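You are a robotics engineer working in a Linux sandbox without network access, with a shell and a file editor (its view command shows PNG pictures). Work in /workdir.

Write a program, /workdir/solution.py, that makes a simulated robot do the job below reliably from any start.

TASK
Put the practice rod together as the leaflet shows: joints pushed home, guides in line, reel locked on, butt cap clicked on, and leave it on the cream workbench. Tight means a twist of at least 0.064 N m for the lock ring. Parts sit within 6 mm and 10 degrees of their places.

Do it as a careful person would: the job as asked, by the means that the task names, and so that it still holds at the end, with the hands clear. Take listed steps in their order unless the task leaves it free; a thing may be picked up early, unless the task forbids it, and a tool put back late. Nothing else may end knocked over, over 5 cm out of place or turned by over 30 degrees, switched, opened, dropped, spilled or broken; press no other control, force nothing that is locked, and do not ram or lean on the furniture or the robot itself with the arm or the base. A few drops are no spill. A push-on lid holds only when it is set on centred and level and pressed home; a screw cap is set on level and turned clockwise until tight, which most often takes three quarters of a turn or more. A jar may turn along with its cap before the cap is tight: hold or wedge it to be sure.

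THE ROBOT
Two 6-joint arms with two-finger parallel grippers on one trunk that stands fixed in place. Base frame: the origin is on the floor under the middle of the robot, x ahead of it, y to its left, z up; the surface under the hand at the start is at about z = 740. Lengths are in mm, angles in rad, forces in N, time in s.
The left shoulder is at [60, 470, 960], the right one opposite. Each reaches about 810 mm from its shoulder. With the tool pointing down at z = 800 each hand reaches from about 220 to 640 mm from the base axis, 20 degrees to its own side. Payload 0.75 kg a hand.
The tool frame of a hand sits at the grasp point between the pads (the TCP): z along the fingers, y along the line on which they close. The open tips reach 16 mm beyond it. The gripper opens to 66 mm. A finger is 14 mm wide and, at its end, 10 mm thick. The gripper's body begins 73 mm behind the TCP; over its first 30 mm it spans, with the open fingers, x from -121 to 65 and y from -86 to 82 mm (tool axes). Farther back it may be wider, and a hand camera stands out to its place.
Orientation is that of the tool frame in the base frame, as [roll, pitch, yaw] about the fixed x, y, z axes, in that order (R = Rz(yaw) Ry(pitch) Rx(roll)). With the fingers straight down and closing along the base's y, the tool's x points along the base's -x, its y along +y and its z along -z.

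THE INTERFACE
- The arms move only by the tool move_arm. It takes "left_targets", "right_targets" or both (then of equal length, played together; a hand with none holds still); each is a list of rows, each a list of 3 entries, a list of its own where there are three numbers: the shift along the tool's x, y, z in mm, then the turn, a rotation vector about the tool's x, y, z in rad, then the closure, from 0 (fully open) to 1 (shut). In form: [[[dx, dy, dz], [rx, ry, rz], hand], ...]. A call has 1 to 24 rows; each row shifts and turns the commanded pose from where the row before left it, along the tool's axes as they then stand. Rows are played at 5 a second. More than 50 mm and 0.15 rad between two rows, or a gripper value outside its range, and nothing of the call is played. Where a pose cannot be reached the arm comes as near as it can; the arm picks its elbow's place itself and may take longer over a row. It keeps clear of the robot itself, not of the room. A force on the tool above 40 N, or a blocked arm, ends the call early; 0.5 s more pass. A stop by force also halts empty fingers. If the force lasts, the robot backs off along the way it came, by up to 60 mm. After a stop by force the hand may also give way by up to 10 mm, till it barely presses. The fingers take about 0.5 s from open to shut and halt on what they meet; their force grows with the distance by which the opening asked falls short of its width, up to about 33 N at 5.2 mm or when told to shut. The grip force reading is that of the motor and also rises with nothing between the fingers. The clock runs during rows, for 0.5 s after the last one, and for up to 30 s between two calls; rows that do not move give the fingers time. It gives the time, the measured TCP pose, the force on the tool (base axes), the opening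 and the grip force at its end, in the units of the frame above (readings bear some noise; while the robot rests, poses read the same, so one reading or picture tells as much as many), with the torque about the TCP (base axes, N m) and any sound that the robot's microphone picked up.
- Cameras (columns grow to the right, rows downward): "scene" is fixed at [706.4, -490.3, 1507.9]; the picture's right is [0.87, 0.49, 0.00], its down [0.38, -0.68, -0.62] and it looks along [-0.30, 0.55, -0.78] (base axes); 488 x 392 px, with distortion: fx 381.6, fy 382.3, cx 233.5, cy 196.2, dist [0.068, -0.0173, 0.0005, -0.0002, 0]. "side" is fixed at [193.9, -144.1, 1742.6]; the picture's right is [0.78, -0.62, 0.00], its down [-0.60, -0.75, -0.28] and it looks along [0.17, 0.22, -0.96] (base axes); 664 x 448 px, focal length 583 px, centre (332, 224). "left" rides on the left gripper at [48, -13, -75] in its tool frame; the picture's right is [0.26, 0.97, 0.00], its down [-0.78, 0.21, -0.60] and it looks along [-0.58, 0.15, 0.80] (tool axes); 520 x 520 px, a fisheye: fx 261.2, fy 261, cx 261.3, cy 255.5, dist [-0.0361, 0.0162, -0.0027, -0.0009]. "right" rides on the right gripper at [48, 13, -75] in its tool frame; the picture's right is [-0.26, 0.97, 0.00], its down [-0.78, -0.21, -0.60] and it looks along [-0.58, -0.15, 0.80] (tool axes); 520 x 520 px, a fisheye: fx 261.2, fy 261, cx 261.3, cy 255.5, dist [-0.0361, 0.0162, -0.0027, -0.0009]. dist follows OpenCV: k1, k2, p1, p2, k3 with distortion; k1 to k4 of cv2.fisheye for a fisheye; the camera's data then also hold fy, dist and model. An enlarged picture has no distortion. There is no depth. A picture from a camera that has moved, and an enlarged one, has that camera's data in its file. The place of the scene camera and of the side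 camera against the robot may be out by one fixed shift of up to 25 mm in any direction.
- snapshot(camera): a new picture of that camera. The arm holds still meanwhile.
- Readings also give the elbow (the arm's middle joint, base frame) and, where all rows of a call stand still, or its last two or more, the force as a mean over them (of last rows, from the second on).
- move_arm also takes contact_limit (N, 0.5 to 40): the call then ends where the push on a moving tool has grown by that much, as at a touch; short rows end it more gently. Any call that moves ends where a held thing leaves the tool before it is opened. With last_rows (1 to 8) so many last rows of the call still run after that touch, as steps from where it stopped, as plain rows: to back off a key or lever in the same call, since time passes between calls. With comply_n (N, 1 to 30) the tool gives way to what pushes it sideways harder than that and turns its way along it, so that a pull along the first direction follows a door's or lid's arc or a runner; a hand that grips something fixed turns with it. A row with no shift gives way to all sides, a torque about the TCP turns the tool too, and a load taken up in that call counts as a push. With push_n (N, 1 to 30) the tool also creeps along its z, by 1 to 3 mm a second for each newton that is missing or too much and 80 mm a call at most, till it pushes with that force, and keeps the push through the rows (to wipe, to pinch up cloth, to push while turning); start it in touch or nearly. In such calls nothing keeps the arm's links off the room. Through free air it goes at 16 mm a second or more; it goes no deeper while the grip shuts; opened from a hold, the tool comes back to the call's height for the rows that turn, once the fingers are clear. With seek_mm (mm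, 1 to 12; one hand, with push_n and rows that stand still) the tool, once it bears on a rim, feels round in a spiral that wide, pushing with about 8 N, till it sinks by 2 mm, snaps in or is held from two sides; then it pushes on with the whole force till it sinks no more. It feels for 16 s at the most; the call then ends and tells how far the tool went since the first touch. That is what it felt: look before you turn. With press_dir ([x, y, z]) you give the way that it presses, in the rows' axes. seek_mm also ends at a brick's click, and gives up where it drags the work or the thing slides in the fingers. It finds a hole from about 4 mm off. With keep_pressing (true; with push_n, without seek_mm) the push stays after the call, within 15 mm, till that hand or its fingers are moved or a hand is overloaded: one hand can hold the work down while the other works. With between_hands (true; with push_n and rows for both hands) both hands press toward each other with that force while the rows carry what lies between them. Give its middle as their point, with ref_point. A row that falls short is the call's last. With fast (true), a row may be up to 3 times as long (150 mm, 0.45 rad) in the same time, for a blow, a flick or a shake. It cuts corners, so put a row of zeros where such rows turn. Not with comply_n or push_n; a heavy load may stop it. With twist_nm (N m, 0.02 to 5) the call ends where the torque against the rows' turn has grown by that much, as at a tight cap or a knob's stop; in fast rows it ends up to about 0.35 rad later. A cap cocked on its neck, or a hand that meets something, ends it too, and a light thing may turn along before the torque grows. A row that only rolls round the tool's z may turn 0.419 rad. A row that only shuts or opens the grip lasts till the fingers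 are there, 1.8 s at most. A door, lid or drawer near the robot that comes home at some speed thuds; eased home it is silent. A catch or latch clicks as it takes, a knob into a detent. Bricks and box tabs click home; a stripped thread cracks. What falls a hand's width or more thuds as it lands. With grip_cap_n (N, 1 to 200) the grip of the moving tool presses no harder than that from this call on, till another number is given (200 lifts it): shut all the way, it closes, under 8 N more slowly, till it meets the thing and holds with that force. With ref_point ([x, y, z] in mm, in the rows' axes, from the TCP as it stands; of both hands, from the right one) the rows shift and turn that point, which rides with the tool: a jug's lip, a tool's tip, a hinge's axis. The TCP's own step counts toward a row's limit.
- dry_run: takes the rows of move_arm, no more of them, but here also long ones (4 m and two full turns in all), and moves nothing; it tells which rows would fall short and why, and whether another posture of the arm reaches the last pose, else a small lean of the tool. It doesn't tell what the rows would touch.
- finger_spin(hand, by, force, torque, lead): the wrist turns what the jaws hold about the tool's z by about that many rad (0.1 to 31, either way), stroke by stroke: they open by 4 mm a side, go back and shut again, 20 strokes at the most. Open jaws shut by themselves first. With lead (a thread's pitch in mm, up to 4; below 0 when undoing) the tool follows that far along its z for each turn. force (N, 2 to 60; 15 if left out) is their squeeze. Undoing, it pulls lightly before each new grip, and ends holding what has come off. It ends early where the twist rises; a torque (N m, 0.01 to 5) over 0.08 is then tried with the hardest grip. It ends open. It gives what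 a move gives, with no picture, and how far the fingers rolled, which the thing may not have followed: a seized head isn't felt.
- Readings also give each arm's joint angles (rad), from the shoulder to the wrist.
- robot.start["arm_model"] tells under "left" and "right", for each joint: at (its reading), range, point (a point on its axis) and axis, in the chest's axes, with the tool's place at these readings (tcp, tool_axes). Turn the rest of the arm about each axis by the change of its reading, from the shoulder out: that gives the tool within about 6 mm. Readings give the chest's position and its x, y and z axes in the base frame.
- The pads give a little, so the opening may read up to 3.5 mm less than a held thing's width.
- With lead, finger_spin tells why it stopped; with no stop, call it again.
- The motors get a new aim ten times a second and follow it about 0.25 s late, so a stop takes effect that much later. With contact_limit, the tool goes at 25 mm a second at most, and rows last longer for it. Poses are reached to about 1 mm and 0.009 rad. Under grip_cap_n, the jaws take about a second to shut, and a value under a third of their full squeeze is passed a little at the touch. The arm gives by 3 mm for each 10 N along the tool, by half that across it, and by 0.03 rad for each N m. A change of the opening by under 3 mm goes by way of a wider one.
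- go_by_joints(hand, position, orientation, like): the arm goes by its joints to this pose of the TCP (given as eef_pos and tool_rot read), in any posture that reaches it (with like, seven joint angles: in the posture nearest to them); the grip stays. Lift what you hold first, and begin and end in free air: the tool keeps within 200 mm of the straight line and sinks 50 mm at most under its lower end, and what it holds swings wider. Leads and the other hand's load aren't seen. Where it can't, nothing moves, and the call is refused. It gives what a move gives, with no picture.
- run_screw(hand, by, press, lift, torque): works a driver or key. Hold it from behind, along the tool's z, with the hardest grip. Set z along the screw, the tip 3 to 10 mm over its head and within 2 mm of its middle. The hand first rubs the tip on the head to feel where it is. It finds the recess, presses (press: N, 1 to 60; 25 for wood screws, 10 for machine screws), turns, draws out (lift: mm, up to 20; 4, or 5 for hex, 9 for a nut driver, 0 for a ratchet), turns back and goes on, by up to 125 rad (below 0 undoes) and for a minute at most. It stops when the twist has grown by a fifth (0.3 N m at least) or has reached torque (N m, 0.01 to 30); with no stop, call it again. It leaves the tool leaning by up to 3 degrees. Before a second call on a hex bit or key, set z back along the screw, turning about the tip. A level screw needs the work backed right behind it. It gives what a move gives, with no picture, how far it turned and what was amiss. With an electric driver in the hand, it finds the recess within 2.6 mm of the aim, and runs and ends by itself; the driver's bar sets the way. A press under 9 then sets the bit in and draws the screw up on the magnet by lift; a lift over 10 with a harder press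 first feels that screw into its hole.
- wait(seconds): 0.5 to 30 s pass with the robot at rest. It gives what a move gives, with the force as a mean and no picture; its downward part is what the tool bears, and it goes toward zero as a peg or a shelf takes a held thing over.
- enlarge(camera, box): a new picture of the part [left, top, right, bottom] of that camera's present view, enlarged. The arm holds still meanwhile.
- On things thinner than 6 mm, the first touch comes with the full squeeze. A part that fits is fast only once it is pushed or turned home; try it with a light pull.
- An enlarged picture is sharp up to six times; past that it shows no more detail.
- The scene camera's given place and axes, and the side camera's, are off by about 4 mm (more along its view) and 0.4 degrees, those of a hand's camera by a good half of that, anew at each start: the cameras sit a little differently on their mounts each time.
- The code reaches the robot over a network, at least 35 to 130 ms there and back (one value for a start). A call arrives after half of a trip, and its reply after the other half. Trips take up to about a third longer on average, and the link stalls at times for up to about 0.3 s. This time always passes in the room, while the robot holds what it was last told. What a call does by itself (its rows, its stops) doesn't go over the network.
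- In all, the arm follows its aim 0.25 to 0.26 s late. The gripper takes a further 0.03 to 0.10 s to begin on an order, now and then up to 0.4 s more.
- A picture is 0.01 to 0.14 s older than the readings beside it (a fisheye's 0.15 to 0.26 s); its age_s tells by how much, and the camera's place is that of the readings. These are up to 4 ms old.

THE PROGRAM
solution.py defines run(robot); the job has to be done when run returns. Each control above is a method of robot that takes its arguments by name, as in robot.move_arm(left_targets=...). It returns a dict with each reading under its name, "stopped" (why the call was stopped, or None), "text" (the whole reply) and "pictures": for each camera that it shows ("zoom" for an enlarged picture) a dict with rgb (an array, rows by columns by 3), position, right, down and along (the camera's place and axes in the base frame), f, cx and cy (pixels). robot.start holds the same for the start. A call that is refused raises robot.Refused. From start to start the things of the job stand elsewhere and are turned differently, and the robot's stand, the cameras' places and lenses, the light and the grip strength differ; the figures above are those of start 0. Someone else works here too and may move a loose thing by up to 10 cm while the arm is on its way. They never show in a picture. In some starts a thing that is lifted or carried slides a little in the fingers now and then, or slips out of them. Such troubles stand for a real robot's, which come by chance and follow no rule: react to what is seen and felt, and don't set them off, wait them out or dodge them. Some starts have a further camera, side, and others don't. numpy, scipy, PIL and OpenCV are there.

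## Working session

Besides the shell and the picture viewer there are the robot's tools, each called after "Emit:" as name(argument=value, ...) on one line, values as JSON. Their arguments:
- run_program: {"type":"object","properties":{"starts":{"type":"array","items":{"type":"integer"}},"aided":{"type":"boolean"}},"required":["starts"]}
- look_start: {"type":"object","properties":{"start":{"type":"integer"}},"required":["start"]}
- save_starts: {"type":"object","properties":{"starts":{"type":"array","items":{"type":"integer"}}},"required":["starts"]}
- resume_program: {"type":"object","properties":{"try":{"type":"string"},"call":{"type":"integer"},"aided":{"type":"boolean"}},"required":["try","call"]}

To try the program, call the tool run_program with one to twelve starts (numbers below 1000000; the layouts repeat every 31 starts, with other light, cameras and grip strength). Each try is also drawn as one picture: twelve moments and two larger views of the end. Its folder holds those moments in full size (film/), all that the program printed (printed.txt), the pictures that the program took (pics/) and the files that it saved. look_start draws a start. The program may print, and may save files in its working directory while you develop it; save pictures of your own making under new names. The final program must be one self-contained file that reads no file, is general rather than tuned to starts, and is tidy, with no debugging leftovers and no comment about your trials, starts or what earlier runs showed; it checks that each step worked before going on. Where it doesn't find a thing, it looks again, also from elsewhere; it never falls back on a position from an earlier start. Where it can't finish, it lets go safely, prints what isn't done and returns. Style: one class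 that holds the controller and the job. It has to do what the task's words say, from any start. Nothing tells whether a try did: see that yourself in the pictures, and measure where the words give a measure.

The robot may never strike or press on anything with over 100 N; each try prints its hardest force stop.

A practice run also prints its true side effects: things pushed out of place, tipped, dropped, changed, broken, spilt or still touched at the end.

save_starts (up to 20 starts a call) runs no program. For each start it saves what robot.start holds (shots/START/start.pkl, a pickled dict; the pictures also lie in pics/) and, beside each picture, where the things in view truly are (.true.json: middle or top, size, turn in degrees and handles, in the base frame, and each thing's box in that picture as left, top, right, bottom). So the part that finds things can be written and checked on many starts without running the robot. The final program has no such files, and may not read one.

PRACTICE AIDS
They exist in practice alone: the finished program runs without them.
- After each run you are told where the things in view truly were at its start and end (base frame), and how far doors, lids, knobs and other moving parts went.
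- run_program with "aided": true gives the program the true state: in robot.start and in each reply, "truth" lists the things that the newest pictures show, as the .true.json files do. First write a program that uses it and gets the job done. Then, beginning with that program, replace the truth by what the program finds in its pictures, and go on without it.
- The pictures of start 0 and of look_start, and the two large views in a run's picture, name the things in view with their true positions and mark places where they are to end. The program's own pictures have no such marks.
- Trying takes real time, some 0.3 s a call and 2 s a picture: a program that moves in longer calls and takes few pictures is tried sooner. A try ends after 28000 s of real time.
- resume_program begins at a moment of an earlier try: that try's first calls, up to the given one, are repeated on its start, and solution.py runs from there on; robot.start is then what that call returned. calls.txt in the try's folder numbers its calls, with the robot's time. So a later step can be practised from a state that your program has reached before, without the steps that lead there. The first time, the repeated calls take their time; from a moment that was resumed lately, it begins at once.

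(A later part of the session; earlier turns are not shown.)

```bash
cd /workdir && cat src/d_arm.py src/e_ctrl.py
```

```text
# ---------------------------------------------------------------- the arms

HANDS = ('left', 'right')
OTHER = {'left': 'right', 'right': 'left'}
SIDE = {'left': 1, 'right': -1}
SHOULDER = {h: np.array([60, 470 * SIDE[h], 960.0]) for h in HANDS}
SENSE = {h: np.array([-SIDE[h], 1, 1, -SIDE[h], 1, -SIDE[h]]) for h in HANDS}
UPPER, FORE, WRIST, KINK = 305.85, 300.0, 199.75, 0.19595
LIMITS = np.array([(-3.05, 3.05), (-1.81, 1.22), (0.04, 3.10), (-3.05, 3.05), (-1.83, 2.19), (-3.05, 3.05)])
WEIGHT = np.array([3, 3, 2.5, 1, 1, 0.6])
PAD = np.array([3.3, 0, 5.0])


def links(hand, q):
    """Elbow, wrist and tool pose at the joint angles q."""
    base = turn(2, q[0])
    elbow = SHOULDER[hand] + UPPER * (base @ turn(1, q[1] + KINK))[:, 2]
    fore = base @ turn(1, q[1] + q[2] - np.pi / 2)
    wrist = elbow + FORE * fore[:, 0]
    R = fore @ turn(0, q[3]) @ turn(1, q[4]) @ turn(0, q[5]) @ turn(1, np.pi / 2)
    return elbow, wrist, pose(R, wrist + WRIST * R[:, 2])


def forward(hand, q):
    return links(hand, q)[2]


def leeway(q):
    """How far each joint is from its limits, and the wrist from lying straight."""
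    return np.r_[np.minimum(q - LIMITS[:, 0], LIMITS[:, 1] - q), abs(q[4]) - 0.2]


def posture(hand, T, margin=0.0, bend=1):
    """The joint angles that put the tool at T, the wrist bent down (1) or up (-1); None if there are none."""
    w = T[:3, 3] - WRIST * T[:3, 2] - SHOULDER[hand]
    d = norm(w)
    if not 60 < d < UPPER + FORE - 2 - 100 * margin:
        return None
    q0 = np.arctan2(w[1], w[0])
    q1 = np.arccos(w[2] / d) - np.arccos((UPPER ** 2 + d * d - FORE ** 2) / (2 * UPPER * d)) - KINK
    q2 = np.pi + KINK - np.arccos((UPPER ** 2 + FORE ** 2 - d * d) / (2 * UPPER * FORE))
    M = (turn(2, q0) @ turn(1, q1 + q2 - np.pi / 2)).T @ T[:3, :3]
    q3, q4 = np.arctan2(bend * M[1, 2], -bend * M[2, 2]), bend * np.arccos(np.clip(M[0, 2], -1, 1))
    N = (turn(0, q3) @ turn(1, q4)).T @ M
    q = np.array([q0, q1, q2, q3, q4, np.arctan2(N[1, 0], -N[2, 0])])
    return q if leeway(q).min() > margin else None


def gap(A, B):
    """Shift and turn that lead from pose A to pose B, in the outer frame's axes."""
    return np.r_[B[:3, 3] - A[:3, 3], rotvec(B[:3, :3] @ A[:3, :3].T)]


def between(A, B, t):
    d = t * gap(A, B)
    return pose(rot(d[3:]) @ A[:3, :3], A[:3, 3] + d[:3])


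def grasp(part, s, way, facing, tilt=0.0, pad=PAD):
    """The tool pose that holds a rod part at s, reaching in along `way`.

    The hand's camera lies toward the butt (facing 1) or toward the tip (-1); the fingers
    lean that way by `tilt`.
    """
    R = axes_xz(facing * part[:3, 0], way) @ turn(1, tilt)
    return pose(R, at(part, s * X) - R @ pad)


def grip_roll(H):
    """From which side a hand holds a rod part: 0 with the guides turned away from it."""
    return np.arctan2(-H[2, 1], H[2, 2])


FINGER_BALLS = np.array([(3, side * y, z, r) for side in (-1, 1)
                         for y, z, r in ((2, 10, 7), (6, -3, 12), (12, -22, 18), (24, -48, 26))], float)
HAND_BALLS = np.array([(0, y, -88, 34 - abs(y) / 8) for y in (-62, -31, 0, 31, 62)] + [
    (50, -13, -80, 18), (-92, 0, -96, 33), (-50, 0, -105, 24), (0, 0, -125, 42), (0, 0, -162, 48)])
ALONG_ARM = np.linspace(0, 1, 7)[:, None]


def balls(hand, q, width, load=()):
    """Balls (x, y, z, radius) that cover a hand, its arm, and what it holds."""
    elbow, wrist, T = links(hand, q)
    held = np.vstack([FINGER_BALLS + np.sign(FINGER_BALLS) * [0, width / 2, 0, 0], HAND_BALLS * [1, SIDE[hand], 1, 1],
                      np.reshape(load, (-1, 4))])
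    held[:, :3] = at(T, held[:, :3])
    arm = np.vstack([np.r_[a, ra] + ALONG_ARM * np.r_[b - a, rb - ra]
                     for a, b, ra, rb in ((wrist, elbow, 48, 42), (elbow, SHOULDER[hand], 55, 60))])
    return held[:18], arm, held[18:]


def apart(a, b):
    """The least distance between two sets of balls."""
    if not len(a) or not len(b):
        return 1e3
    return (cdist(a[:, :3], b[:, :3]) - a[:, 3:] - b[:, 3]).min()


def room_clearance(B, back):
    """How far balls stay from the things on the bench, the robot's deck, the leaflet and the next benches."""
    x, y, z, r = B.T
    deck = np.hypot(np.maximum(x - 195, 0), np.maximum(z - 832, 0))
    leaflet = np.maximum((back - x + 0.45 * (z - 740)) * 0.91, z - 1010)
    beside = np.maximum(620 - abs(y), z - 1020)
    return (np.min([z - 780, deck, leaflet, beside, 850 - x], 0) - r).min()


def rod_balls(start, end, radius=9):
    s = np.linspace(start, end, int((end - start) / 18) + 2)
    return np.column_stack([np.outer(s, X), np.full(len(s), radius)])


MOUNT = {'left': pose(rot([-0.5441, -0.4184, 1.2642]), [48, -13, -75.3]),
         'right': pose(rot([-0.4489, -0.582, 1.7593]), [48, 13, -75.3])}
DOWN = axes_xz(-X, -Z)
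PARK = {h: pose(DOWN, [300, 380 * SIDE[h], 1020]) for h in HANDS}


class Setback(Exception):
    """A step did not work; it may be tried again."""


class RodBuilder:
    """The controller of both arms, and the job."""

    def __init__(self, robot):
        self.robot = robot
        self.joints, self.width = {}, {}
        self.note(robot.start)
        self.aim, self.plan = dict(self.joints), dict(self.joints)
        self.offset = {h: np.zeros(6) for h in HANDS}
        self.lag = {h: np.array([[-3, -24, -9, -3, -3, -3], [3, 10, 6, 3, 3, 3]]) * 1e-3 for h in HANDS}
        self.trend = {h: np.zeros(6) for h in HANDS}
        self.closure = {h: 0.0 for h in HANDS}
        self.mount = dict(MOUNT)
        self.lens = robot.start['pictures']
        self.back = 590.0
        self.held = {h: None for h in HANDS}
        self.place = {}
        self.rod = ['red']

    # ------------------------------------------------------------- moving

    def note(self, reply):
        self.reply = reply
        for h in HANDS:
            self.joints[h] = np.delete(reply[h + '_joint angles'], 2) * SENSE[h]
            self.width[h] = reply[h + '_width']

    def angles(self, hand):
        return self.joints[hand] + self.offset[hand]

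    def tool(self, hand):
        return forward(hand, self.angles(hand))

    def planned(self, hand):
        return forward(hand, self.plan[hand])

    def reach(self, hand, T, bend=None):
        q = posture(hand, T, 0, bend or np.sign(self.plan[hand][4]))
        if q is None:
            raise Setback(f'the {hand} hand cannot reach {T[:3, 3].round()}')
        return q

    def path(self, hand, goal):
        """Joint angles on the way to given joint angles, or on the straight way to a pose."""
        if goal.ndim == 1:
            return np.linspace(self.plan[hand], goal, 25)
        way = [self.reach(hand, between(self.planned(hand), goal, t)) for t in np.linspace(0, 1, 25)[1:]]
        return np.array([self.plan[hand], *way])

    def rows(self, hand, way):
        """Rows that lead through the joint angles, each joint aimed ahead by what its friction holds it back."""
        rows, (low, high) = [], self.lag[hand]
        for q in way:
            self.trend[hand] = np.clip(self.trend[hand] + (q - self.plan[hand]) / 0.0015, -1, 1)
            aim = q - self.offset[hand] + (high + low + self.trend[hand] * (high - low)) / 2
            step = inv(forward(hand, self.aim[hand])) @ forward(hand, aim)
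            rows.append([step[:3, 3].tolist(), rotvec(step[:3, :3]).tolist(), self.closure[hand]])
            self.aim[hand], self.plan[hand] = aim, q
        return rows

    def play(self, ways, rest=1, **options):
        """Leads the hands through joint angles, one set a row. Gives the reason of a stop, if any."""
        count = len(next(iter(ways.values()))) + rest
        ways = {h: np.vstack([way] + [way[-1]] * rest) for h, way in ways.items()}
        before = dict(self.joints)
        for i in range(0, count, 24):
            rows = {h + '_targets': self.rows(h, way[i:i + 24]) for h, way in ways.items()}
            self.note(self.robot.move_arm(**rows, **options))
            watch(self)
            if self.reply['stopped'] or 'out of reach' in self.reply['text']:
                for h in ways:
                    self.aim[h], self.plan[h] = self.joints[h], self.angles(h)
                log('STOP', self.reply['stopped'] or 'fell short')
                return self.reply['stopped'] or 'fell short'
        for h in ways if not options else ():
            for k in np.flatnonzero((abs(self.joints[h] - before[h]) > 0.08) & (abs(self.trend[h]) == 1)):
                side = int(self.trend[h][k] > 0)
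                self.lag[h][side, k] += 0.3 * np.clip(self.aim[h][k] - self.joints[h][k] - self.lag[h][side, k], -0.01, 0.01)

    def move(self, goals, step=22, swing=0.1, rest=1, **options):
        """Moves one or both hands; a row covers about `step` mm and `swing` rad at most."""
        ways = {h: self.path(h, goal) for h, goal in goals.items()}
        count = 2
        for h, way in ways.items():
            poses = [forward(h, q) for q in way]
            d = np.array([gap(a, b) for a, b in zip(poses, poses[1:])])
            count = max(count, 24 * norm(d[:, :3]).max() / step, 24 * norm(d[:, 3:]).max() / swing,
                        24 * abs(np.diff(way, axis=0)).max() / 0.2)
        pace = np.ones(int(np.ceil(count))) if count < 6 else np.r_[0.3, 0.7, np.ones(int(count) - 1), 0.7, 0.3]
        t = 24 * np.cumsum(pace) / pace.sum()
        return self.play({h: np.column_stack([np.interp(t, range(25), c) for c in way.T]) for h, way in ways.items()},
                         rest, **options)

    def relax(self, *hands):
        """Takes the push out of the arms, where they stand."""
        for h in hands:
            self.plan[h], self.trend[h] = self.angles(h), np.zeros(6)
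        self.play({h: [self.plan[h]] for h in hands})

    def grip(self, hand, width, rows=3, **options):
        """Opens or shuts the fingers while the arm stands."""
        self.closure[hand] = float(np.clip(1 - width / 66, 0, 1))
        self.play({hand: [self.plan[hand]]}, rows - 1, **options)

    # ----------------------------------------------------------- planning

    def load(self, hand):
        """Balls that cover what a hand holds, in the tool's frame."""
        part = self.held[hand]
        if not part:
            return ()
        B = rod_balls(-PITCH * (len(self.rod) - 1) * (part.name == self.rod[-1]), LENGTH)
        return np.column_stack([at(part.H, B[:, :3]), B[:, 3]])

    def clearance(self, hand, way):
        """For each of these joint angles: the room to the other arm, and to everything else."""
        other = OTHER[hand]
        still = np.vstack(balls(other, self.angles(other), self.width[other], self.load(other)))
        width, carried, room = max(self.width[hand], 66 * (1 - self.closure[hand])), self.load(hand), []
        for q in way:
            body, arm, load = balls(hand, q, width, carried)
            moving = np.vstack([body, arm[:-3], load])
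            room.append((apart(moving, still), min(apart(load, arm), room_clearance(moving, self.back))))
        return np.array(room)

    def route(self, hand, end):
        """Joint angles by which an arm gets through free air to `end`, or None."""
        start = self.plan[hand]
        ends = self.clearance(hand, (start, end))
        if ends[1, 0] < 0:
            return None

        def free(stops):
            way = np.vstack([np.linspace(a, b, int(norm((b - a) * WEIGHT) / 0.1) + 6) for a, b in zip(stops, stops[1:])])
            need = np.minimum(*[c - 3 + 25 * norm((way - q) * WEIGHT)[:, None] for c, q in zip(ends, (start, end))])
            return all((self.clearance(hand, way[k::6]) >= np.minimum(20, need[k::6])).all() for k in (3, 0, 5, 1, 4, 2))

        dice, routes = np.random.default_rng(2), [[start, end]]
        for k in range(600):
            shares = ([0.5], [0.1], [0.9], [0.15, 0.85])[k % 4]
            common = dice.standard_normal(6) * dice.uniform(0.3, 2) / WEIGHT
            vias = [start + t * (end - start) + common + dice.standard_normal(6) * 0.2 / WEIGHT for t in shares]
            vias = np.clip(vias, LIMITS[:, 0] + 0.1, LIMITS[:, 1] - 0.1)
            vias[:, 4] = np.maximum(abs(vias[:, 4]), 0.4) * np.sign(np.where(np.array(shares) < 0.5, start[4], end[4]))
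            routes.append([start, *vias, end])
        routes.sort(key=lambda stops: norm(np.diff(stops, axis=0) * WEIGHT).sum())
        return next(filter(free, routes), None)

    def make_way(self, hand, needed):
        """Shifts a hand aside, by as little as frees the room that the balls `needed` take."""
        ways = unit([(x, y * SIDE[hand], z) for x in (0, -1) for y in (1, 0) for z in (0, 1)][:-2] + [Z - X])
        for d in [far * way for far in (50, 100, 160, 230, 320) for way in ways]:
            q = posture(hand, shift(d) @ self.planned(hand), 0.08, np.sign(self.plan[hand][4]))
            if (q is not None and apart(np.vstack(balls(hand, q, self.width[hand], self.load(hand))), needed) > 40
                    and self.clearance(hand, [q]).min() > 15):
                return self.travel(hand, q, False)
        self.travel(hand, self.reach(hand, PARK[hand], 1), False)

    def travel(self, hand, goal, yielding=True):
        """Takes a hand through free air to a pose or to joint angles; the other arm makes way if it has to."""
        end = goal if goal.ndim == 1 else self.reach(hand, goal)
        if yielding and self.clearance(hand, [end])[0, 0] < 30:
            log('making way for', hand)
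            self.make_way(OTHER[hand], np.vstack(balls(hand, end, 66, self.load(hand))))
        route = self.route(hand, end)
        if route is None and yielding:
            log('making way (park) for', hand)
            self.make_way(OTHER[hand], np.vstack([np.vstack(balls(hand, q, 66, self.load(hand)))
                                                  for q in np.linspace(self.plan[hand], end, 8)]))
            route = self.route(hand, end)
        if route is None:
            raise Setback(f'there is no free way for the {hand} hand {self.clearance(hand, (self.plan[hand], end))}')
        log('travel', hand, len(route), self.clearance(hand, [route[0], end]).ravel().round())
        for a, b in zip(route, route[1:]):
            if a[4] * b[4] < 0:
                before, after = (a + (b - a) * np.clip((abs(a[4]) + d) / abs(b[4] - a[4]), 0, 1) for d in (-0.35, 0.35))
                self.swing(hand, before)
                self.bend_wrist(hand, after)
            self.swing(hand, b)

    def swing(self, hand, q):
        if self.move({hand: q}, step=30, swing=0.08 if len(self.load(hand)) > 15 else 0.12):
            raise Setback(f'the {hand} hand was stopped on its way')

    def bend_wrist(self, hand, q):
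        """Takes the wrist through its straight posture, which rows of poses cannot do."""
        aim = q - self.offset[hand]
        T = forward(hand, aim)
        self.note(self.robot.go_by_joints(hand=hand, position=T[:3, 3].tolist(), like=np.insert(aim * SENSE[hand], 2, 0).tolist(),
                                          orientation=Rotation.from_matrix(T[:3, :3]).as_euler('xyz').tolist()))
        self.aim[hand], self.plan[hand] = aim, q
        log('bent', hand, (self.angles(hand) - q) * 1e3, self.reply['stopped'])
        if abs(self.angles(hand) - q).max() > 0.15:
            self.aim[hand], self.plan[hand] = self.joints[hand], self.angles(hand)
            raise Setback(f'the {hand} wrist did not come round')

    def stage(self, scene, centre, toward, bend):
        """Finds where in the air two hands best work together.

        `scene(u)` gives each hand's poses in the rod's frame, and a cost, for a free number u. The point
        `centre` of the rod comes near the middle of the bench, and its butt end points about along `toward`.
        """
        loads = {h: self.load(h) for h in HANDS}

        def rod_pose(z):
            R = axes_xz(toward, -X) @ rot([0, 0.2 * z[3], 0.2 * z[4]]) @ turn(0, z[5] * 2)
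            return pose(R, [410, 0, 980] + z[:3] * [50, 70, 60]) @ shift(-centre, 0, 0)

        def cost(z):
            W, (poses, total) = rod_pose(z), scene(z[6])
            ways = {h: [posture(h, W @ T, 0.06, bend[h]) for T in poses[h]] for h in poses}
            if any(q is None for way in ways.values() for q in way) or max(np.ptp(w, axis=0).max() for w in ways.values()) > 1.5:
                return 1e6 + z @ z
            for h, way in ways.items():
                edge = np.min([leeway(q) for q in way], 0) - [0, 0, 0.3, 0, -0.15, 0, 0.1]
                total += 60 * (np.maximum(0.35 - edge, 0) ** 2).sum() + 0.2 * norm((way[0] - self.plan[h]) * WEIGHT)
            for k in (0, -1):
                (body_a, arm_a, load_a), (body_b, arm_b, load_b) = (balls(h, ways[h][k], 20, loads[h]) for h in poses)
                bodies = np.vstack([body_a, body_b, load_a, load_b])
                room = [room_clearance(np.vstack([bodies, arm_a[:-3], arm_b[:-3]]), self.back), apart(arm_a, arm_b),
                        apart(arm_a[1:], np.vstack([body_b, load_a, load_b])),
                        apart(arm_b[1:], np.vstack([body_a, load_a, load_b]))]
                total += (np.maximum(40 - np.array(room), 0) ** 2).sum() / 150
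            return total + 0.25 * z[:5] @ z[:5]

        dice = np.random.default_rng(3)
        tried = [(cost(z), z) for z in dice.standard_normal((500, 7))]
        for size in (0.4, 0.3, 0.2, 0.12, 0.08):
            tried = sorted(tried, key=lambda t: t[0])[:5]
            tried += [(cost(z), z) for _, near in tried for z in near + size * dice.standard_normal((14, 7))]
        best, z = min(tried, key=lambda t: t[0])
        log('stage', best, z, *[posture(h, rod_pose(z) @ p[0], 0, bend[h]) for h, p in scene(z[6])[0].items()])
        if best > 60:
            raise Setback('there is no room for both hands')
        return rod_pose(z), z[6]

    # ------------------------------------------------------------- seeing

    def eye(self, hand):
        return self.tool(hand) @ self.mount[hand]

    def look(self, hand, points=None):
        """A picture from a hand's camera: the whole of it, or the part about some points."""
        if points is not None:
            uv = project(make_view(self.lens[hand], self.eye(hand)), np.array(points))
            half = max(44, np.ptp(uv, axis=0).max() / 2 + 12)
            if half < 130:
                u, v = np.clip((uv.min(0) + uv.max(0)) / 2, half, 520 - half)
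                box = [float(x) for x in (u - half, v - half, u + half, v + half)]
                return make_view(self.robot.enlarge(camera=hand, box=box)['pictures']['zoom'], self.eye(hand))
        return make_view(self.robot.snapshot(camera=hand)['pictures'][hand], self.eye(hand))

    def screens(self):
        return [(self.tool(h), fingers(self.width[h])) for h in HANDS]

    def find_mount(self, hand):
        """Learns how the camera sits on the hand from where it sees the fingers."""
        view = self.look(hand)
        view.T = MOUNT[hand]
        seen = fit(view, finger_outline(self.width[hand]), np.eye(4), shift(view.T[:3, 3]), (2.8, 2.2, 3.2, 0.2, 0.2, 0.2))
        self.mount[hand] = inv(seen.T) @ MOUNT[hand]
        return seen.edges > 0.75

    def sight_poses(self, hand, target, count):
        """Postures that show a target and together tell the most about the joints' zero errors."""
        dice, choices, screen = np.random.default_rng(1), [], fingers(40)
        while len(choices) < 80:
            R = turn(1, dice.uniform(-1.5, 0.4)) @ turn(0, dice.uniform(-0.5, 0.5)) @ DOWN @ turn(2, dice.uniform(-2, 2))
            T = pose(R, dice.uniform((260, -170, 900), (480, 170, 1040)) + Y * max(0, SIDE[hand]) * 160)
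            view, q = Bag(**{**vars(make_view({**self.lens[hand], 'rgb': 0})), 'T': T @ self.mount[hand]}), posture(hand, T, 0.15)
            if (q is not None and abs(q[3]) < 2.2 and unit(view.T[:3, 3] - target)[2] > 0.45
                    and norm(project(view, target) - view.c) < 160 and self.clearance(hand, [q]).min() > 25
                    and not any(hides(f, self.mount[hand][:3, 3], at(inv(T), [target]))[0] for f in screen)):
                choices.append(q)
        known, chosen = np.eye(6) * 1e-2, []
        gains = [np.column_stack([gap(forward(hand, q), forward(hand, q + d)) * [1, 1, 1, 200, 200, 200]
                                  for d in np.eye(6) * 1e-3]) for q in choices]
        for _ in range(count):
            i = max(range(len(choices)), key=lambda i: np.linalg.slogdet(known + gains[i].T @ gains[i])[1])
            known += gains[i].T @ gains[i]
            gains.pop(i)
            chosen.append(choices.pop(i))
        return sorted(chosen, key=lambda q: q[5])

    def find_offsets(self, shape, T, views=6):
        """Learns the joints' zero errors by looking at one standing thing from many postures."""
        seen = []
        corners = [(x, y, 0) for x in (-110, 110) for y in (-85, 85)]
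        for hand in HANDS:
            for q in self.sight_poses(hand, T[:3, 3], views):
                self.travel(hand, q)
                view = self.look(hand, at(T, corners))
                found = fit(view, shape, T, view.T, (8, 8, 8, 3, 3, 3), self.screens(), step=4)
                found = fit(view, shape, found.T, found.T, (4, 4, 4, 3, 3, 3), self.screens(), step=4)
                log('cal', hand, q, found.edges, found.colour, gap(T, found.T) * S6, view=view, shape=shape, T=found.T)
                if found.edges > 0.5:
                    seen.append((hand, self.joints[hand], inv(self.tool(hand)) @ found.T))
            self.travel(hand, self.reach(hand, PARK[hand], 1))
        dump('cal', (seen, T))

        def misfit(x):
            place = pose(turn(2, x[14]) @ T[:3, :3], T[:3, 3] + [x[12], x[13], 0])
            errors = [gap(forward(h, q + x[6 * HANDS.index(h):][:6]), place @ inv(M)) / [1.5, 1.5, 1.5, .007, .007, .007]
                      for h, q, M in seen]
            return np.concatenate(errors + [x[:12] / np.tile([0.015, 0.015, 0.015, 0.04, 0.04, 0.04], 2)])

        best = least_squares(misfit, np.zeros(15), loss='soft_l1', f_scale=2, x_scale='jac')
        log('offsets', best.x[:12] / DEG, best.x[12:] / [1, 1, DEG], 'rms', best.fun[:-12].std())
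        self.offset = {'left': best.x[:6], 'right': best.x[6:12]}
        self.plan = {h: self.plan[h] + self.offset[h] for h in HANDS}
        return pose(turn(2, best.x[14]) @ T[:3, :3], T[:3, 3] + [*best.x[12:14], 0])
```

```bash
cd /workdir && cat src/f_job.py dev/dbg.py dev/e14.py dev/mk.sh
```

```text
    # ------------------------------------------------------------ holding

    def carried(self, hand):
        return self.tool(hand) @ self.held[hand].H

    def see(self, hand, name, T, spread, frame=None, points=None):
        """Looks at a part that is expected at T, and gives its pose. The doubt widens if it is not met there."""
        view = self.look(hand, None if points is None else at(T, points))
        frame = T @ shift(100, 0, 0) if frame is None else frame
        for wider in (1, 2.5):
            found = fit(view, SHAPES[name], T, frame, np.multiply(spread, wider), self.screens())
            log('see', hand, name, found.edges, found.colour, int(found.count), gap(frame, found.T @ inv(T) @ frame) * S6,
                view=view, shape=SHAPES[name], T=found.T)
            if found.edges > 0.65 and found.count > 15:
                return found.T
        raise Setback(f'the {name} part is not where it was')

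    def grip_frame(self, hand):
        """The axes about which a held part can slide and swing between the pads."""
        T = self.tool(hand)
        return pose(axes_xz(self.carried(hand)[:3, 0], T[:3, 2]), at(T, PAD))

    def check_hold(self, hand):
        """Sees how a part lies in the fingers now."""
        part = self.held[hand]
        if self.width[hand] < 0.8:
            raise Setback(f'the {part.name} part is not in the {hand} hand')
        T = self.see(hand, part.name, self.carried(hand), (2, 1, 2, 2, 2, 1), self.grip_frame(hand))
        part.H = inv(self.tool(hand)) @ T
        log('   held at', at(inv(part.H), PAD), 'dir', part.H[:3, 0], 'g', grip_roll(part.H) / DEG, 'w', self.width[hand])

    def pick(self, hand, name, grips, opening):
        """Lifts a part off the bench by the first of `grips(pose)` that the hand can reach."""
        T = self.place[name]
        choice = next((k for k, G in enumerate(grips(T))
                       if all(posture(hand, shift(0, 0, up) @ G, 0.06) is not None for up in (0, 110))), None)
        if choice is None:
            raise Setback(f'the {hand} hand cannot reach the {name} part')
        self.closure[hand] = 0.0
        self.travel(hand, self.reach(hand, shift(0, 0, 70) @ grips(T)[choice], 1))
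        T = self.see(hand, name, T, (4, 4, 4, 3, 1.5, 1.5))
        self.closure[hand] = 1 - opening / 66
        self.move({hand: shift(0, 0, 22) @ grips(T)[choice]}, step=10)
        T = self.place[name] = self.see(hand, name, T, (2, 2, 2, 2, 0.5, 0.5))
        self.move({hand: grips(T)[choice]}, step=6)
        H = inv(self.tool(hand)) @ T
        log('   before closing', at(inv(H), PAD))
        self.grip(hand, 0, 4)
        self.held[hand] = Bag(name=name, H=shift(0, -at(H, at(inv(H), PAD) * X)[1], 0) @ H)
        self.move({hand: shift(0, 0, 25) @ self.planned(hand)}, step=8, rest=0)
        self.move({hand: shift(0, 0, 70) @ self.planned(hand)})
        self.check_hold(hand)

    def pick_section(self, hand, name):
        s, tilt = (78, 22 * (name != 'red')) if name in ('red', 'yellow') else (58, 20)
        self.pick(hand, name, lambda T: [grasp(T, s, rot(T[:3, 0] * lean * DEG) @ -Z, -1, tilt * DEG)
                                         for lean in (0, 5, -5, 10, -10, 15, -15)], 28)

    def hand_over(self, giver, s, next_roll):
        """The other hand takes the rod at s, with its camera toward the butt and facing the dots."""
        taker, part = OTHER[giver], self.held[giver]
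        facing_dots = (180 + 10 * SIDE[taker]) * DEG

        def grip_at(T, u):
            return grasp(T, s, T[:3, :3] @ turn(0, facing_dots + 0.5 * u) @ Z, 1, 15 * DEG)

        def scene(u):
            now, then = (abs(wrap(facing_dots + 0.5 * u - g)) / DEG for g in (grip_roll(part.H), next_roll))
            cost = 0.6 * u * u + (max(0, 116 - now) / 3) ** 2 + (max(0, 70 - then, then - 120) / 8) ** 2
            G = grip_at(np.eye(4), u)
            return {giver: [inv(part.H), inv(part.H) @ shift(0, 0, -60), inv(part.H)], taker: [G @ shift(0, 0, -45), G]}, cost

        W, u = self.stage(scene, 110, -Z, {giver: 1, taker: -1})
        self.travel(giver, W @ inv(part.H))
        self.check_hold(giver)
        self.closure[taker] = 0.4
        T = self.carried(giver)
        self.travel(taker, self.reach(taker, grip_at(T, u) @ shift(0, 0, -45), -1), False)
        T = self.see(taker, part.name, T, (4, 4, 4, 3, 2, 2))
        self.move({taker: grip_at(T, u) @ shift(0, 0, -16)}, step=8)
        T = self.see(taker, part.name, T, (2, 2, 2, 2, 1, 1))
        self.move({taker: grip_at(T, u)}, step=5)
        H = inv(self.tool(taker)) @ T
        log('   before closing', at(inv(H), PAD), 'g', grip_roll(H) / DEG)
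        self.grip(taker, 0, 4)
        if self.width[taker] < 0.8:
            raise Setback(f'the {taker} hand missed the rod')
        self.held[taker] = Bag(name=part.name, H=shift(0, -at(H, s * X)[1], 0) @ H)
        self.relax(giver, taker)
        self.let_go(giver)
        self.check_hold(taker)

    def let_go(self, hand, opening=30, back=60):
        self.grip(hand, opening)
        self.held[hand] = None
        self.move({hand: self.planned(hand) @ shift(0, 0, -back)}, step=12)

    # ------------------------------------------------------------ joining

    def relate(self, holder, points, skew, doubt):
        """Sees two held parts with both cameras. `skew` is what the worker's true pose differs by from its reading.

        Gives the holder's view, the parts' poses and the new skew.
        """
        worker = OTHER[holder]
        shape = {h: SHAPES[self.held[h].name] for h in HANDS}
        place = {holder: self.carried(holder), worker: skew @ self.carried(worker)}
        frame = {holder: self.grip_frame(holder), worker: skew @ self.grip_frame(worker)}
        points = np.vstack([at(place[holder], points[0]), at(place[worker], points[1])])
        views = {holder: self.look(holder, points), worker: self.look(worker, at(inv(skew), points))}
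        views[worker].T = skew @ views[worker].T
        screens = [(self.tool(holder), fingers(self.width[holder])), (skew @ self.tool(worker), fingers(self.width[worker]))]
        for wider in (1, 3):
            solids = screens + [(place[h], shape[h]) for h in HANDS if doubt < 2]
            T = {h: fit(views[h], shape[h], place[h], frame[h], np.array([1, 0.4, 1, 0.1, 1, 0.5]) * wider, solids, 1.2).T
                 for h in HANDS}
            arm = nudger(shift(points.mean(0)), np.array([1, 1, 1, 0.4, 0.4, 0.4]) * doubt * wider)
            z = hunt([(views[holder], shape[worker], lambda z: arm(z) @ T[worker]),
                      (views[worker], shape[holder], lambda z: np.linalg.inv(arm(z)) @ T[holder])], solids, 1.2)
            slide = {h: nudger(frame[h], (1, 0.4, 1.5, 0.1, 2, 0.5)) for h in HANDS}
            sightings = [(views[holder], shape[holder], lambda z: slide[holder](z[:, 6:12]) @ T[holder]),
                         (views[holder], shape[worker], lambda z: arm(z[:, :6]) @ slide[worker](z[:, 12:]) @ T[worker]),
                         (views[worker], shape[worker], lambda z: slide[worker](z[:, 12:]) @ T[worker]),
                         (views[worker], shape[holder],
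                          lambda z: np.linalg.inv(arm(z[:, :6])) @ slide[holder](z[:, 6:12]) @ T[holder])]
            z, found = polish(sightings, np.r_[z, np.zeros(12)], solids, 1.2)
            log('relate', np.array([f.edges for f in found]), [int(f.count) for f in found], gap(found[0].T, found[1].T)[3:] / DEG, at(inv(found[0].T), found[1].T[:3, 3]),
                view=views[holder], shape=shape[holder], T=found[0].T, more=[(shape[worker], found[1].T)], quiet=True)
            log(view=views[worker], shape=shape[worker], T=found[2].T, more=[(shape[holder], found[3].T)])
            if min(f.edges for f in found) > 0.65 and min(f.count for f in found) > 10:
                self.held[holder].H = inv(self.tool(holder)) @ found[0].T
                self.held[worker].H = inv(skew @ self.tool(worker)) @ found[2].T
                return views[holder], arm(z[None, :6])[0] @ skew
        raise Setback('the two parts are not seen together')

    def sight_joint(self, holder, skew, doubt):
        """The pose of the worker's part in the frame of the holder's, its roll taken from the dots; and the new skew."""
        worker = OTHER[holder]
        view, skew = self.relate(holder, ([168 * X], [34 * X]), skew, doubt)
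        dotted = 0
        for h, s, T in ((holder, 173, self.carried(holder)), (worker, 29, skew @ self.carried(worker))):
            roll = find_dot(view, T, s, blank_radius(self.held[h].name, s), 40)
            if roll is not None:
                self.held[h].H, dotted = self.held[h].H @ pose(turn(0, roll)), dotted + 1
        M = inv(self.carried(holder)) @ skew @ self.carried(worker)
        log('   joint', M[:3, 3] - LENGTH * X, rotvec(M[:3, :3]) / DEG, dotted)
        return M, skew, dotted == 2

    def join(self, holder):
        """Pushes the spigot of the worker's part home in the ferrule of the holder's, dots in line."""
        worker = OTHER[holder]
        a, b = self.held[holder], self.held[worker]
        poses = {holder: [inv(a.H), inv(a.H) @ shift(0, 0, -70), shift(6, 0, 0) @ inv(a.H)], worker: [shift(LENGTH + 45, 0, 0) @ inv(b.H), shift(PITCH - 12, 0, 0) @ inv(b.H)]}
        W, _ = self.stage(lambda u: (poses, u * u), LENGTH, -Z, {worker: 1, holder: -1})
        self.travel(holder, W @ inv(a.H))
        self.check_hold(holder)
        self.travel(worker, self.carried(holder) @ poses[worker][0], False)
        self.check_hold(worker)
        G = self.carried(holder) @ shift(LENGTH + 12, 0, 0) @ inv(b.H)
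        self.move({worker: G}, step=8)
        M, skew, _ = self.sight_joint(holder, np.eye(4), 4)

        def along(d):
            return shift(d * self.carried(holder)[:3, 0])

        def corrected(M, s, share=1.0):
            A = self.carried(holder)
            return A @ between(M, shift(s, 0, 0), share) @ inv(M) @ inv(A) @ self.planned(worker)

        G = corrected(M, LENGTH + 4.5)
        for attempt in range(12):
            self.move({worker: along(13) @ G}, step=8, rest=0)
            self.move({worker: G}, step=5)
            M, skew, dotted = self.sight_joint(holder, skew, 1)
            error = rotvec(M[:3, :3]) / DEG
            if norm(M[1:3, 3]) < 1.1 + 0.05 * attempt and M[0, 3] < LENGTH + 7 and dotted and abs(error).max() < 2.5:
                self.move({worker: along(LENGTH - 7 - M[0, 3]) @ G}, step=3)
                inside, skew, dotted = self.sight_joint(holder, skew, 1)
                if norm(inside[1:3, 3]) < 1.5 and inside[0, 3] < LENGTH - 3.5:
                    break
                log('MISSED')
                self.move({worker: G}, step=5, rest=0)
            G = corrected(M, LENGTH + 4.5, 0.8)
        else:
            raise Setback(f'the {b.name} spigot does not find its ferrule')
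        G = corrected(inside, PITCH)
        R = self.planned(holder)
        for extra in (7, 11, 15):
            self.move({worker: along(-extra) @ G, holder: along(0.4 * extra) @ R}, step=4)
            state(self, 'pushed')
            self.relax(holder, worker)
            M, skew, _ = self.sight_joint(holder, skew, 1.5)
            if M[0, 3] < PITCH + 0.8:
                self.rod.append(b.name)
                self.let_go(holder)
                return
        raise Setback(f'the {b.name} spigot does not go home')


import pickle, os
np.set_printoptions(precision=2,suppress=True,linewidth=200)
S6=np.array([1,1,1,1/DEG,1/DEG,1/DEG]); _N=[0]; ME=[None]
def _draw(view,shape,T,screens=(),step=2.,im=None,col=(255,0,255)):
    if im is None: im=view.rgb.astype(np.uint8).copy()
    e,k=marks(view,shape,T,screens,step)
    for u in project(view,at(T,e[:,:3])): cv2.circle(im,tuple(int(round(x*16)) for x in u),12,col,-1,cv2.LINE_AA,4)
    return im
def dump(n,o): pickle.dump(o,open(n+'.pkl','wb'))
def log(*a,view=None,shape=None,T=None,more=(),quiet=False):
    t=''
    if view is not None:
        im=view.rgb.astype(np.uint8).copy()
        for sh,TT in ([(shape,T)] if shape is not None else [])+list(more): im=_draw(view,sh,TT,ME[0].screens() if ME[0] else (),im=im)
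        _N[0]+=1; t='[%d]'%_N[0]; cv2.imwrite('d%03d.jpg'%_N[0],im[...,::-1],[1,92])
        pickle.dump(dict(rgb=view.rgb.astype(np.uint8),T=view.T,model=view.model,dist=view.dist,f=view.f,c=view.c,fitT=T,more=[m[1] for m in more],tag=a[:3],
                         tools={h:ME[0].tool(h) for h in HANDS},width=dict(ME[0].width)),open('d%03d.pkl'%_N[0],'wb'))
    if not a: return
    with open('log.txt','a') as f: print('%6.1f'%ME[0].reply['clock'],t,*[('%.2f'%x if isinstance(x,(float,np.floating)) else x) for x in a],file=f)
SLOT={'yellow':(-68,1,'R'),'blue':(-34,1,'D'),'red':(0,1,'L'),'white':(34,-1,'L'),'green':(68,-1,'R')}
def slot(n):
    v,d,g=SLOT[n]; x=X*d; left=np.cross(Z,-x); z={'L':left,'R':-left,'D':-Z}[g]
    return pose(axes_xz(x,z),[-100*d,v,0])
def restT(t): return pose(rot(Z*np.radians(t['yaw'])),[*t['centre'][:2],764])
def TR(r): return {t['name']:t for t in r['truth']}
def state(b,tag,hs=HANDS):
    r=b.reply
    for h in hs: log(tag,h,'p',b.tool(h)[:3,3],'lag',(b.aim[h]-b.joints[h])*1e3,'F',r[h+'_force'],'w',r[h+'_width'],r[h+'_grasp_force'],r['stopped'] or '',r.get('sound',''))
def overview(b,cam='side',P=(380,0,900),half=110):
    v=make_view(b.lens[cam]); u=project(v,np.array(P,float)); H,W=v.rgb.shape[:2]; hh=half*H/W
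    u=np.clip(u,[half,hh],[W-half,H-hh])
    p=b.robot.enlarge(camera=cam,box=[float(x) for x in(u[0]-half,u[1]-hh,u[0]+half,u[1]+hh)])['pictures']['zoom']; log('overview',view=make_view(p))
import base64, zlib
class Count:
    def __init__(s,r,n=0): s.r=r; s.n=n; s.start=r.start; s.Refused=r.Refused
    def __getattr__(s,k):
        f=getattr(s.r,k)
        def g(**kw):
            s.n+=1; o=f(**kw)
            with open('texts.txt','a') as t: print(s.n,k,{a:b for a,b in kw.items() if 'targets' not in a},'\n'.join(l for l in o['text'].split('\n') if not l.startswith(('left_','right_','chest','truth')))[:400].replace('\n',' | '),file=t)
            return o
        return g
def ckpt(b,name,**extra):
    d={k:v for k,v in b.__dict__.items() if k not in('robot','reply','lens')}
    d['reply0']={k:v for k,v in b.reply.items() if k not in('pictures','truth')}
    d['lens']={c:{**p,'rgb':np.zeros_like(p['rgb'])} for c,p in b.lens.items()}
    open(f'ck_{name}_{b.robot.n}.b64','w').write(base64.b64encode(zlib.compress(pickle.dumps((d,extra,b.robot.n)))).decode()); log('CKPT',name,b.robot.n)
def begin(robot):
    if CK:
        d,extra,n=pickle.loads(zlib.decompress(base64.b64decode(CK)))
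        b=RodBuilder.__new__(RodBuilder); b.__dict__.update(d); b.robot=Count(robot,n); b.reply=b.__dict__.get('reply0',{'clock':0}); ('left_width' in robot.start) and b.note(robot.start); ME[0]=b; b.__dict__.setdefault('plan',{h:b.angles(h) for h in HANDS}); return b,Bag(**extra)
    b=RodBuilder(Count(robot)); ME[0]=b; return b,None
_W={}
def watch(b):
    r=b.reply
    for h in HANDS:
        if b.held[h] and b.closure[h]==1:
            w,f=r[h+'_width'],r[h+'_grasp_force']
            if f<25: log('TROUBLE',h,b.held[h].name,'w',w,'f',f)
    if r.get('sound') or 'sound' in r['text'] or 'click' in r['text']: log('SOUND',r.get('sound'),[l for l in r['text'].split('\n') if 'sound' in l or 'click' in l])
def truthlog(b,*names):
    t=TR(b.robot.snapshot(camera='scene')) 
    for n,v in t.items():
        if any(k in n for k in names): log('TRUTH',n,v.get('centre'),v.get('yaw'),v.get('size'))
def run(robot):
    b,k=begin(robot)
    if not k:
        t=TR(robot.start); b.back=t['cork-gripped butt section']['centre'][0]+40
        b.move({h:b.reach(h,PARK[h]) for h in HANDS},step=30)
        for h in HANDS: log(h,b.find_mount(h),b.mount[h][:3,3])
        ALL=sum([placed(section(n),slot(n)) for n in SLOT],[])
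        R0=b.find_offsets(ALL,restT(t['section rest']))
        b.place={n:R0@slot(n) for n in SLOT}
        ckpt(b,'cal')
    G={'yellow':-90,'green':-90,'blue':0,'white':90,'butt':90}
    for i,n in enumerate(SECTIONS):
        if i<len(b.rod)-(b.held['right'] is None): continue
        b.pick_section('left',n)
        if i: b.join('right'); ckpt(b,'joined_'+n)
        if n=='white': break
        b.hand_over('left',155,G[ORDER[i+1]]*DEG); ckpt(b,'over_'+n)
    b.check_hold('left'); log('end',view=make_view(b.robot.snapshot(camera='scene')['pictures']['scene']))
#!/bin/bash
cd /workdir; cat src/[a-f]_*.py dev/dbg.py > solution.py
if [ -n "$2" ]; then echo "CK='$(cat $2)'" >> solution.py; else echo "CK=None" >> solution.py; fi
cat $(for f in ${1//,/ }; do echo dev/$f; done) >> solution.py; python3 -c "import ast;ast.parse(open('/workdir/solution.py').read())"
```

Emit:
run_program(starts=[0,1,3,5], aided=true)

```text
start 0: the program crashed; ended at 413 s after 266 calls; force stops 0; side effects: practice fifth is still touched; picture: runs/020_start0/film.png
truly, at the start (base frame, mm): cream workbench top [525.0, -20.0, 740.0], turned -90.0 degrees; red-banded rod section middle [388.0, 137.0, 764.0], turned -57.0 degrees; yellow-banded rod section middle [335.0, 105.0, 764.0], turned 118.0 degrees; green-banded rod section middle [447.0, 168.0, 765.0], turned -61.0 degrees; blue-banded rod section middle [362.0, 120.0, 758.0], turned 30.0 degrees; white-banded rod section middle [427.0, 157.0, 766.0], turned 121.0 degrees; cork-gripped butt section middle [570.0, -181.0, 766.0], turned -88.0 degrees; small fly reel middle [468.0, -103.0, 758.0], turned 153.0 degrees; lock ring middle [570.0, 69.0, 748.0], turned 116.0 degrees; butt cap middle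 [418.0, -268.0, 750.0], turned 110.0 degrees; section rest middle [391.0, 137.0, 754.0], turned -60.0 degrees; blue small fly reel spool middle [461.0, -106.0, 775.0], turned to 0.0 degrees (shut 0.0, open 360.0); blue small fly reel drag knob middle [461.0, -104.0, 743.0], turned to 0.0 degrees (shut 0.0, open 300.0); grip rest middle [569.0, -171.0, 752.0], turned -88.0 degrees; leaflet middle [733.0, -76.0, 873.0], turned -94.0 degrees
truly, at the end (base frame, mm): cream workbench top [525.0, -20.0, 740.0], turned -90.0 degrees; red-banded rod section middle [14.0, -96.0, 1529.0], turned -145.0 degrees; yellow-banded rod section middle [113.0, -53.0, 1387.0], turned -140.0 degrees; green-banded rod section middle [211.0, -11.0, 1247.0], turned -133.0 degrees; blue-banded rod section middle [310.0, 30.0, 1108.0], turned -127.0 degrees; white-banded rod section middle [408.0, 72.0, 967.0], turned -130.0 degrees; cork-gripped butt section middle [570.0, -181.0, 766.0], turned -88.0 degrees; small fly reel middle [468.0, -103.0, 758.0], turned 153.0 degrees; lock ring middle [570.0, 69.0, 748.0], turned 116.0 degrees; butt cap middle [418.0, -268.0, 750.0], turned 110.0 degrees; section rest middle [391.0, 137.0, 754.0], turned -60.0 degrees; blue small fly reel spool middle [461.0, -106.0, 775.0], turned to 0.0 degrees (shut 0.0, open 360.0); grip rest middle [569.0, -171.0, 752.0], turned -88.0 degrees; leaflet middle [733.0, -76.0, 873.0], turned -94.0 degrees
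truly, parts that move: blue small fly reel spool turns from 0 (shut) to 360 (open) degrees: 0 at the start, 0 to 0 on the way, 0 at the end; blue small fly reel drag knob turns from 0 (shut) to 300 (open) degrees: 0 at the start, 0 to 0 on the way, 0 at the end
Traceback (most recent call last):
  File "solution.py", line 1184, in run
    b.check_hold('left'); log('end',view=make_view(b.robot.snapshot(camera='scene')['pictures']['scene']))
    ~~~~~~~~~~~~^^^^^^^^
  File "solution.py", line 930, in check_hold
    T = self.see(hand, part.name, self.carried(hand), (2, 1, 2, 2, 2, 1), self.grip_frame(hand))
  File "solution.py", line 918, in see
    raise Setback(f'the {name} part is not where it was')
<run_path>.Setback: the white part is not where it was

start 1: the program crashed; ended at 436 s after 338 calls; force stops 0; side effects: practice fourth is still touched; practice fifth is still touched; practice tip does not stay where it was left; picture: runs/020_start1/film.png
truly, at the start (base frame, mm): cream workbench top [525.0, -70.0, 740.0], turned -90.0 degrees; red-banded rod section middle [364.0, 159.0, 764.0], turned -66.0 degrees; yellow-banded rod section middle [307.0, 135.0, 764.0], turned 109.0 degrees; green-banded rod section middle [427.0, 181.0, 765.0], turned -69.0 degrees; blue-banded rod section middle [336.0, 146.0, 758.0], turned 21.0 degrees; white-banded rod section middle [406.0, 173.0, 766.0], turned 112.0 degrees; cork-gripped butt section middle [541.0, -200.0, 766.0], turned -87.0 degrees; small fly reel middle [359.0, -87.0, 758.0], turned 171.0 degrees; lock ring middle [482.0, -82.0, 748.0], turned 64.0 degrees; butt cap middle [562.0, 14.0, 750.0], turned 9.0 degrees; blue small fly reel spool middle [354.0, -91.0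, 775.0], turned to 0.0 degrees (shut 0.0, open 360.0); blue small fly reel drag knob middle [353.0, -89.0, 743.0], turned to 0.0 degrees (shut 0.0, open 300.0); section rest middle [367.0, 158.0, 754.0], turned -69.0 degrees; grip rest middle [540.0, -190.0, 752.0], turned -87.0 degrees; leaflet middle [705.0, -82.0, 873.0], turned -92.0 degrees
truly, at the end (base frame, mm): cream workbench top [525.0, -70.0, 740.0], turned -90.0 degrees; red-banded rod section middle [-14.0, -101.0, 1522.0], turned -138.0 degrees; yellow-banded rod section middle [90.0, -58.0, 1383.0], turned -137.0 degrees; green-banded rod section middle [192.0, -15.0, 1246.0], turned -135.0 degrees; blue-banded rod section middle [295.0, 26.0, 1110.0], turned -134.0 degrees; white-banded rod section middle [412.0, 76.0, 950.0], turned -126.0 degrees; cork-gripped butt section middle [541.0, -200.0, 766.0], turned -87.0 degrees; small fly reel middle [359.0, -87.0, 758.0], turned 171.0 degrees; lock ring middle [482.0, -82.0, 748.0], turned 64.0 degrees; butt cap middle [562.0, 14.0, 750.0], turned 9.0 degrees; section rest middle [367.0, 158.0, 754.0], turned -69.0 degrees; blue small fly reel spool middle [354.0, -91.0, 775.0], turned to 0.0 degrees (shut 0.0, open 360.0); leaflet middle [705.0, -82.0, 873.0], turned -92.0 degrees; grip rest middle [540.0, -190.0, 752.0], turned -87.0 degrees
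truly, parts that move: blue small fly reel spool turns from 0 (shut) to 360 (open) degrees: 0 at the start, 0 to 0 on the way, 0 at the end; blue small fly reel drag knob turns from 0 (shut) to 300 (open) degrees: 0 at the start, 0 to 0 on the way, 0 at the end
Traceback (most recent call last):
  File "solution.py", line 1181, in run
    if i: b.join('right'); ckpt(b,'joined_'+n)
          ~~~~~~^^^^^^^^^
  File "solution.py", line 1087, in join
    raise Setback(f'the {b.name} spigot does not find its ferrule')
<run_path>.Setback: the white spigot does not find its ferrule

start 3: the program crashed; ended at 359 s after 232 calls; force stops 0; side effects: practice fourth is still touched; practice fifth is still touched; picture: runs/020_start3/film.png
truly, at the start (base frame, mm): cream workbench top [575.0, 30.0, 740.0], turned -90.0 degrees; red-banded rod section middle [509.0, 208.0, 764.0], turned -78.0 degrees; yellow-banded rod section middle [449.0, 196.0, 764.0], turned 97.0 degrees; green-banded rod section middle [575.0, 216.0, 765.0], turned -81.0 degrees; blue-banded rod section middle [479.0, 201.0, 758.0], turned 9.0 degrees; white-banded rod section middle [554.0, 213.0, 766.0], turned 100.0 degrees; cork-gripped butt section middle [576.0, -197.0, 766.0], turned -85.0 degrees; small fly reel middle [407.0, 23.0, 758.0], turned 171.0 degrees; lock ring middle [469.0, -116.0, 748.0], turned -176.0 degrees; butt cap middle [473.0, -227.0, 750.0], turned -73.0 degrees; blue small fly reel spool middle [402.0, 19.0, 775.0], turned to 0.0 degrees (shut 0.0, open 360.0); section rest middle [512.0, 206.0, 754.0], turned -81.0 degrees; grip rest middle [575.0, -187.0, 752.0], turned -86.0 degrees; leaflet middle [755.0, 12.0, 873.0], turned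 -83.0 degrees
truly, at the end (base frame, mm): cream workbench top [575.0, 30.0, 740.0], turned -90.0 degrees; red-banded rod section middle [442.0, -17.0, 1526.0], turned 171.0 degrees; yellow-banded rod section middle [437.0, -9.0, 1348.0], turned 172.0 degrees; green-banded rod section middle [431.0, 0.0, 1172.0], turned 176.0 degrees; blue-banded rod section middle [425.0, 7.0, 996.0], turned 178.0 degrees; white-banded rod section middle [553.0, 214.0, 860.0], turned 112.0 degrees; cork-gripped butt section middle [576.0, -197.0, 766.0], turned -85.0 degrees; small fly reel middle [407.0, 23.0, 758.0], turned 171.0 degrees; lock ring middle [469.0, -116.0, 748.0], turned -176.0 degrees; butt cap middle [473.0, -227.0, 750.0], turned -73.0 degrees; section rest middle [513.0, 206.0, 754.0], turned -81.0 degrees; blue small fly reel spool middle [402.0, 19.0, 775.0], turned to 0.0 degrees (shut 0.0, open 360.0); blue small fly reel drag knob middle [402.0, 20.0, 743.0], turned to 0.0 degrees (shut 0.0, open 300.0); leaflet middle [755.0, 12.0, 873.0], turned -83.0 degrees; grip rest middle [575.0, -187.0, 752.0], turned -86.0 degrees
truly, parts that move: blue small fly reel spool turns from 0 (shut) to 360 (open) degrees: 0 at the start, 0 to 0 on the way, 0 at the end; blue small fly reel drag knob turns from 0 (shut) to 300 (open) degrees: 0 at the start, 0 to 0 on the way, 0 at the end
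Traceback (most recent call last):
  File "solution.py", line 1180, in run
    b.pick_section('left',n)
    ~~~~~~~~~~~~~~^^^^^^^^^^
  File "solution.py", line 958, in pick_section
    self.pick(hand, name, lambda T: [grasp(T, s, rot(T[:3, 0] * lean * DEG) @ -Z, -1, tilt * DEG)
    ~~~~~~~~~^^^^^^^^^^^^^^^^^^^^^^^^^^^^^^^^^^^^^^^^^^^^^^^^^^^^^^^^^^^^^^^^^^^^^^^^^^^^^^^^^^^^
  File "solution.py", line 954, in pick
    self.check_hold(hand)
    ~~~~~~~~~~~~~~~^^^^^^
  File "solution.py", line 930, in check_hold
    T = self.see(hand, part.name, self.carried(hand), (2, 1, 2, 2, 2, 1), self.grip_frame(hand))
  File "solution.py", line 918, in see
    raise Setback(f'the {name} part is not where it was')
<run_path>.Setback: the white part is not where it was

start 5: the program crashed; ended at 405 s after 274 calls; force stops 0; side effects: practice fourth is still touched; practice fifth is still touched; picture: runs/020_start5/film.png
truly, at the start (base frame, mm): cream workbench top [675.0, -20.0, 740.0], turned -90.0 degrees; red-banded rod section middle [539.0, 255.0, 764.0], turned -79.0 degrees; yellow-banded rod section middle [479.0, 244.0, 764.0], turned 97.0 degrees; green-banded rod section middle [605.0, 262.0, 765.0], turned -82.0 degrees; blue-banded rod section middle [509.0, 248.0, 758.0], turned 8.0 degrees; white-banded rod section middle [583.0, 259.0, 766.0], turned 100.0 degrees; cork-gripped butt section middle [687.0, -274.0, 766.0], turned -74.0 degrees; small fly reel middle [588.0, -67.0, 758.0], turned 130.0 degrees; lock ring middle [452.0, -265.0, 748.0], turned -102.0 degrees; butt cap middle [469.0, -72.0, 750.0], turned 49.0 degrees; section rest middle [542.0, 253.0, 754.0], turned -82.0 degrees; blue small fly reel spool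 middle [581.0, -67.0, 775.0], turned to 0.0 degrees (shut 0.0, open 360.0)
truly, at the end (base frame, mm): cream workbench top [675.0, -20.0, 740.0], turned -90.0 degrees; red-banded rod section middle [-27.0, -97.0, 1512.0], turned -129.0 degrees; yellow-banded rod section middle [78.0, -56.0, 1375.0], turned -126.0 degrees; green-banded rod section middle [183.0, -16.0, 1239.0], turned -124.0 degrees; blue-banded rod section middle [289.0, 22.0, 1103.0], turned -122.0 degrees; white-banded rod section middle [409.0, 69.0, 946.0], turned -125.0 degrees; cork-gripped butt section middle [687.0, -274.0, 766.0], turned -74.0 degrees; small fly reel middle [588.0, -67.0, 758.0], turned 130.0 degrees; lock ring middle [452.0, -265.0, 748.0], turned -102.0 degrees; butt cap middle [469.0, -72.0, 750.0], turned 49.0 degrees; blue small fly reel spool middle [581.0, -67.0, 775.0], turned to 0.0 degrees (shut 0.0, open 360.0); section rest middle [542.0, 252.0, 754.0], turned -82.0 degrees
truly, parts that move: blue small fly reel spool turns from 0 (shut) to 360 (open) degrees: 0 at the start, 0 to 0 on the way, 0 at the end; blue small fly reel drag knob turns from 0 (shut) to 300 (open) degrees: 0 at the start, 0 to 0 on the way, 0 at the end
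Traceback (most recent call last):
  File "solution.py", line 1181, in run
    if i: b.join('right'); ckpt(b,'joined_'+n)
          ~~~~~~^^^^^^^^^
  File "solution.py", line 1087, in join
    raise Setback(f'the {b.name} spigot does not find its ferrule')
<run_path>.Setback: the white spigot does not find its ferrule
```

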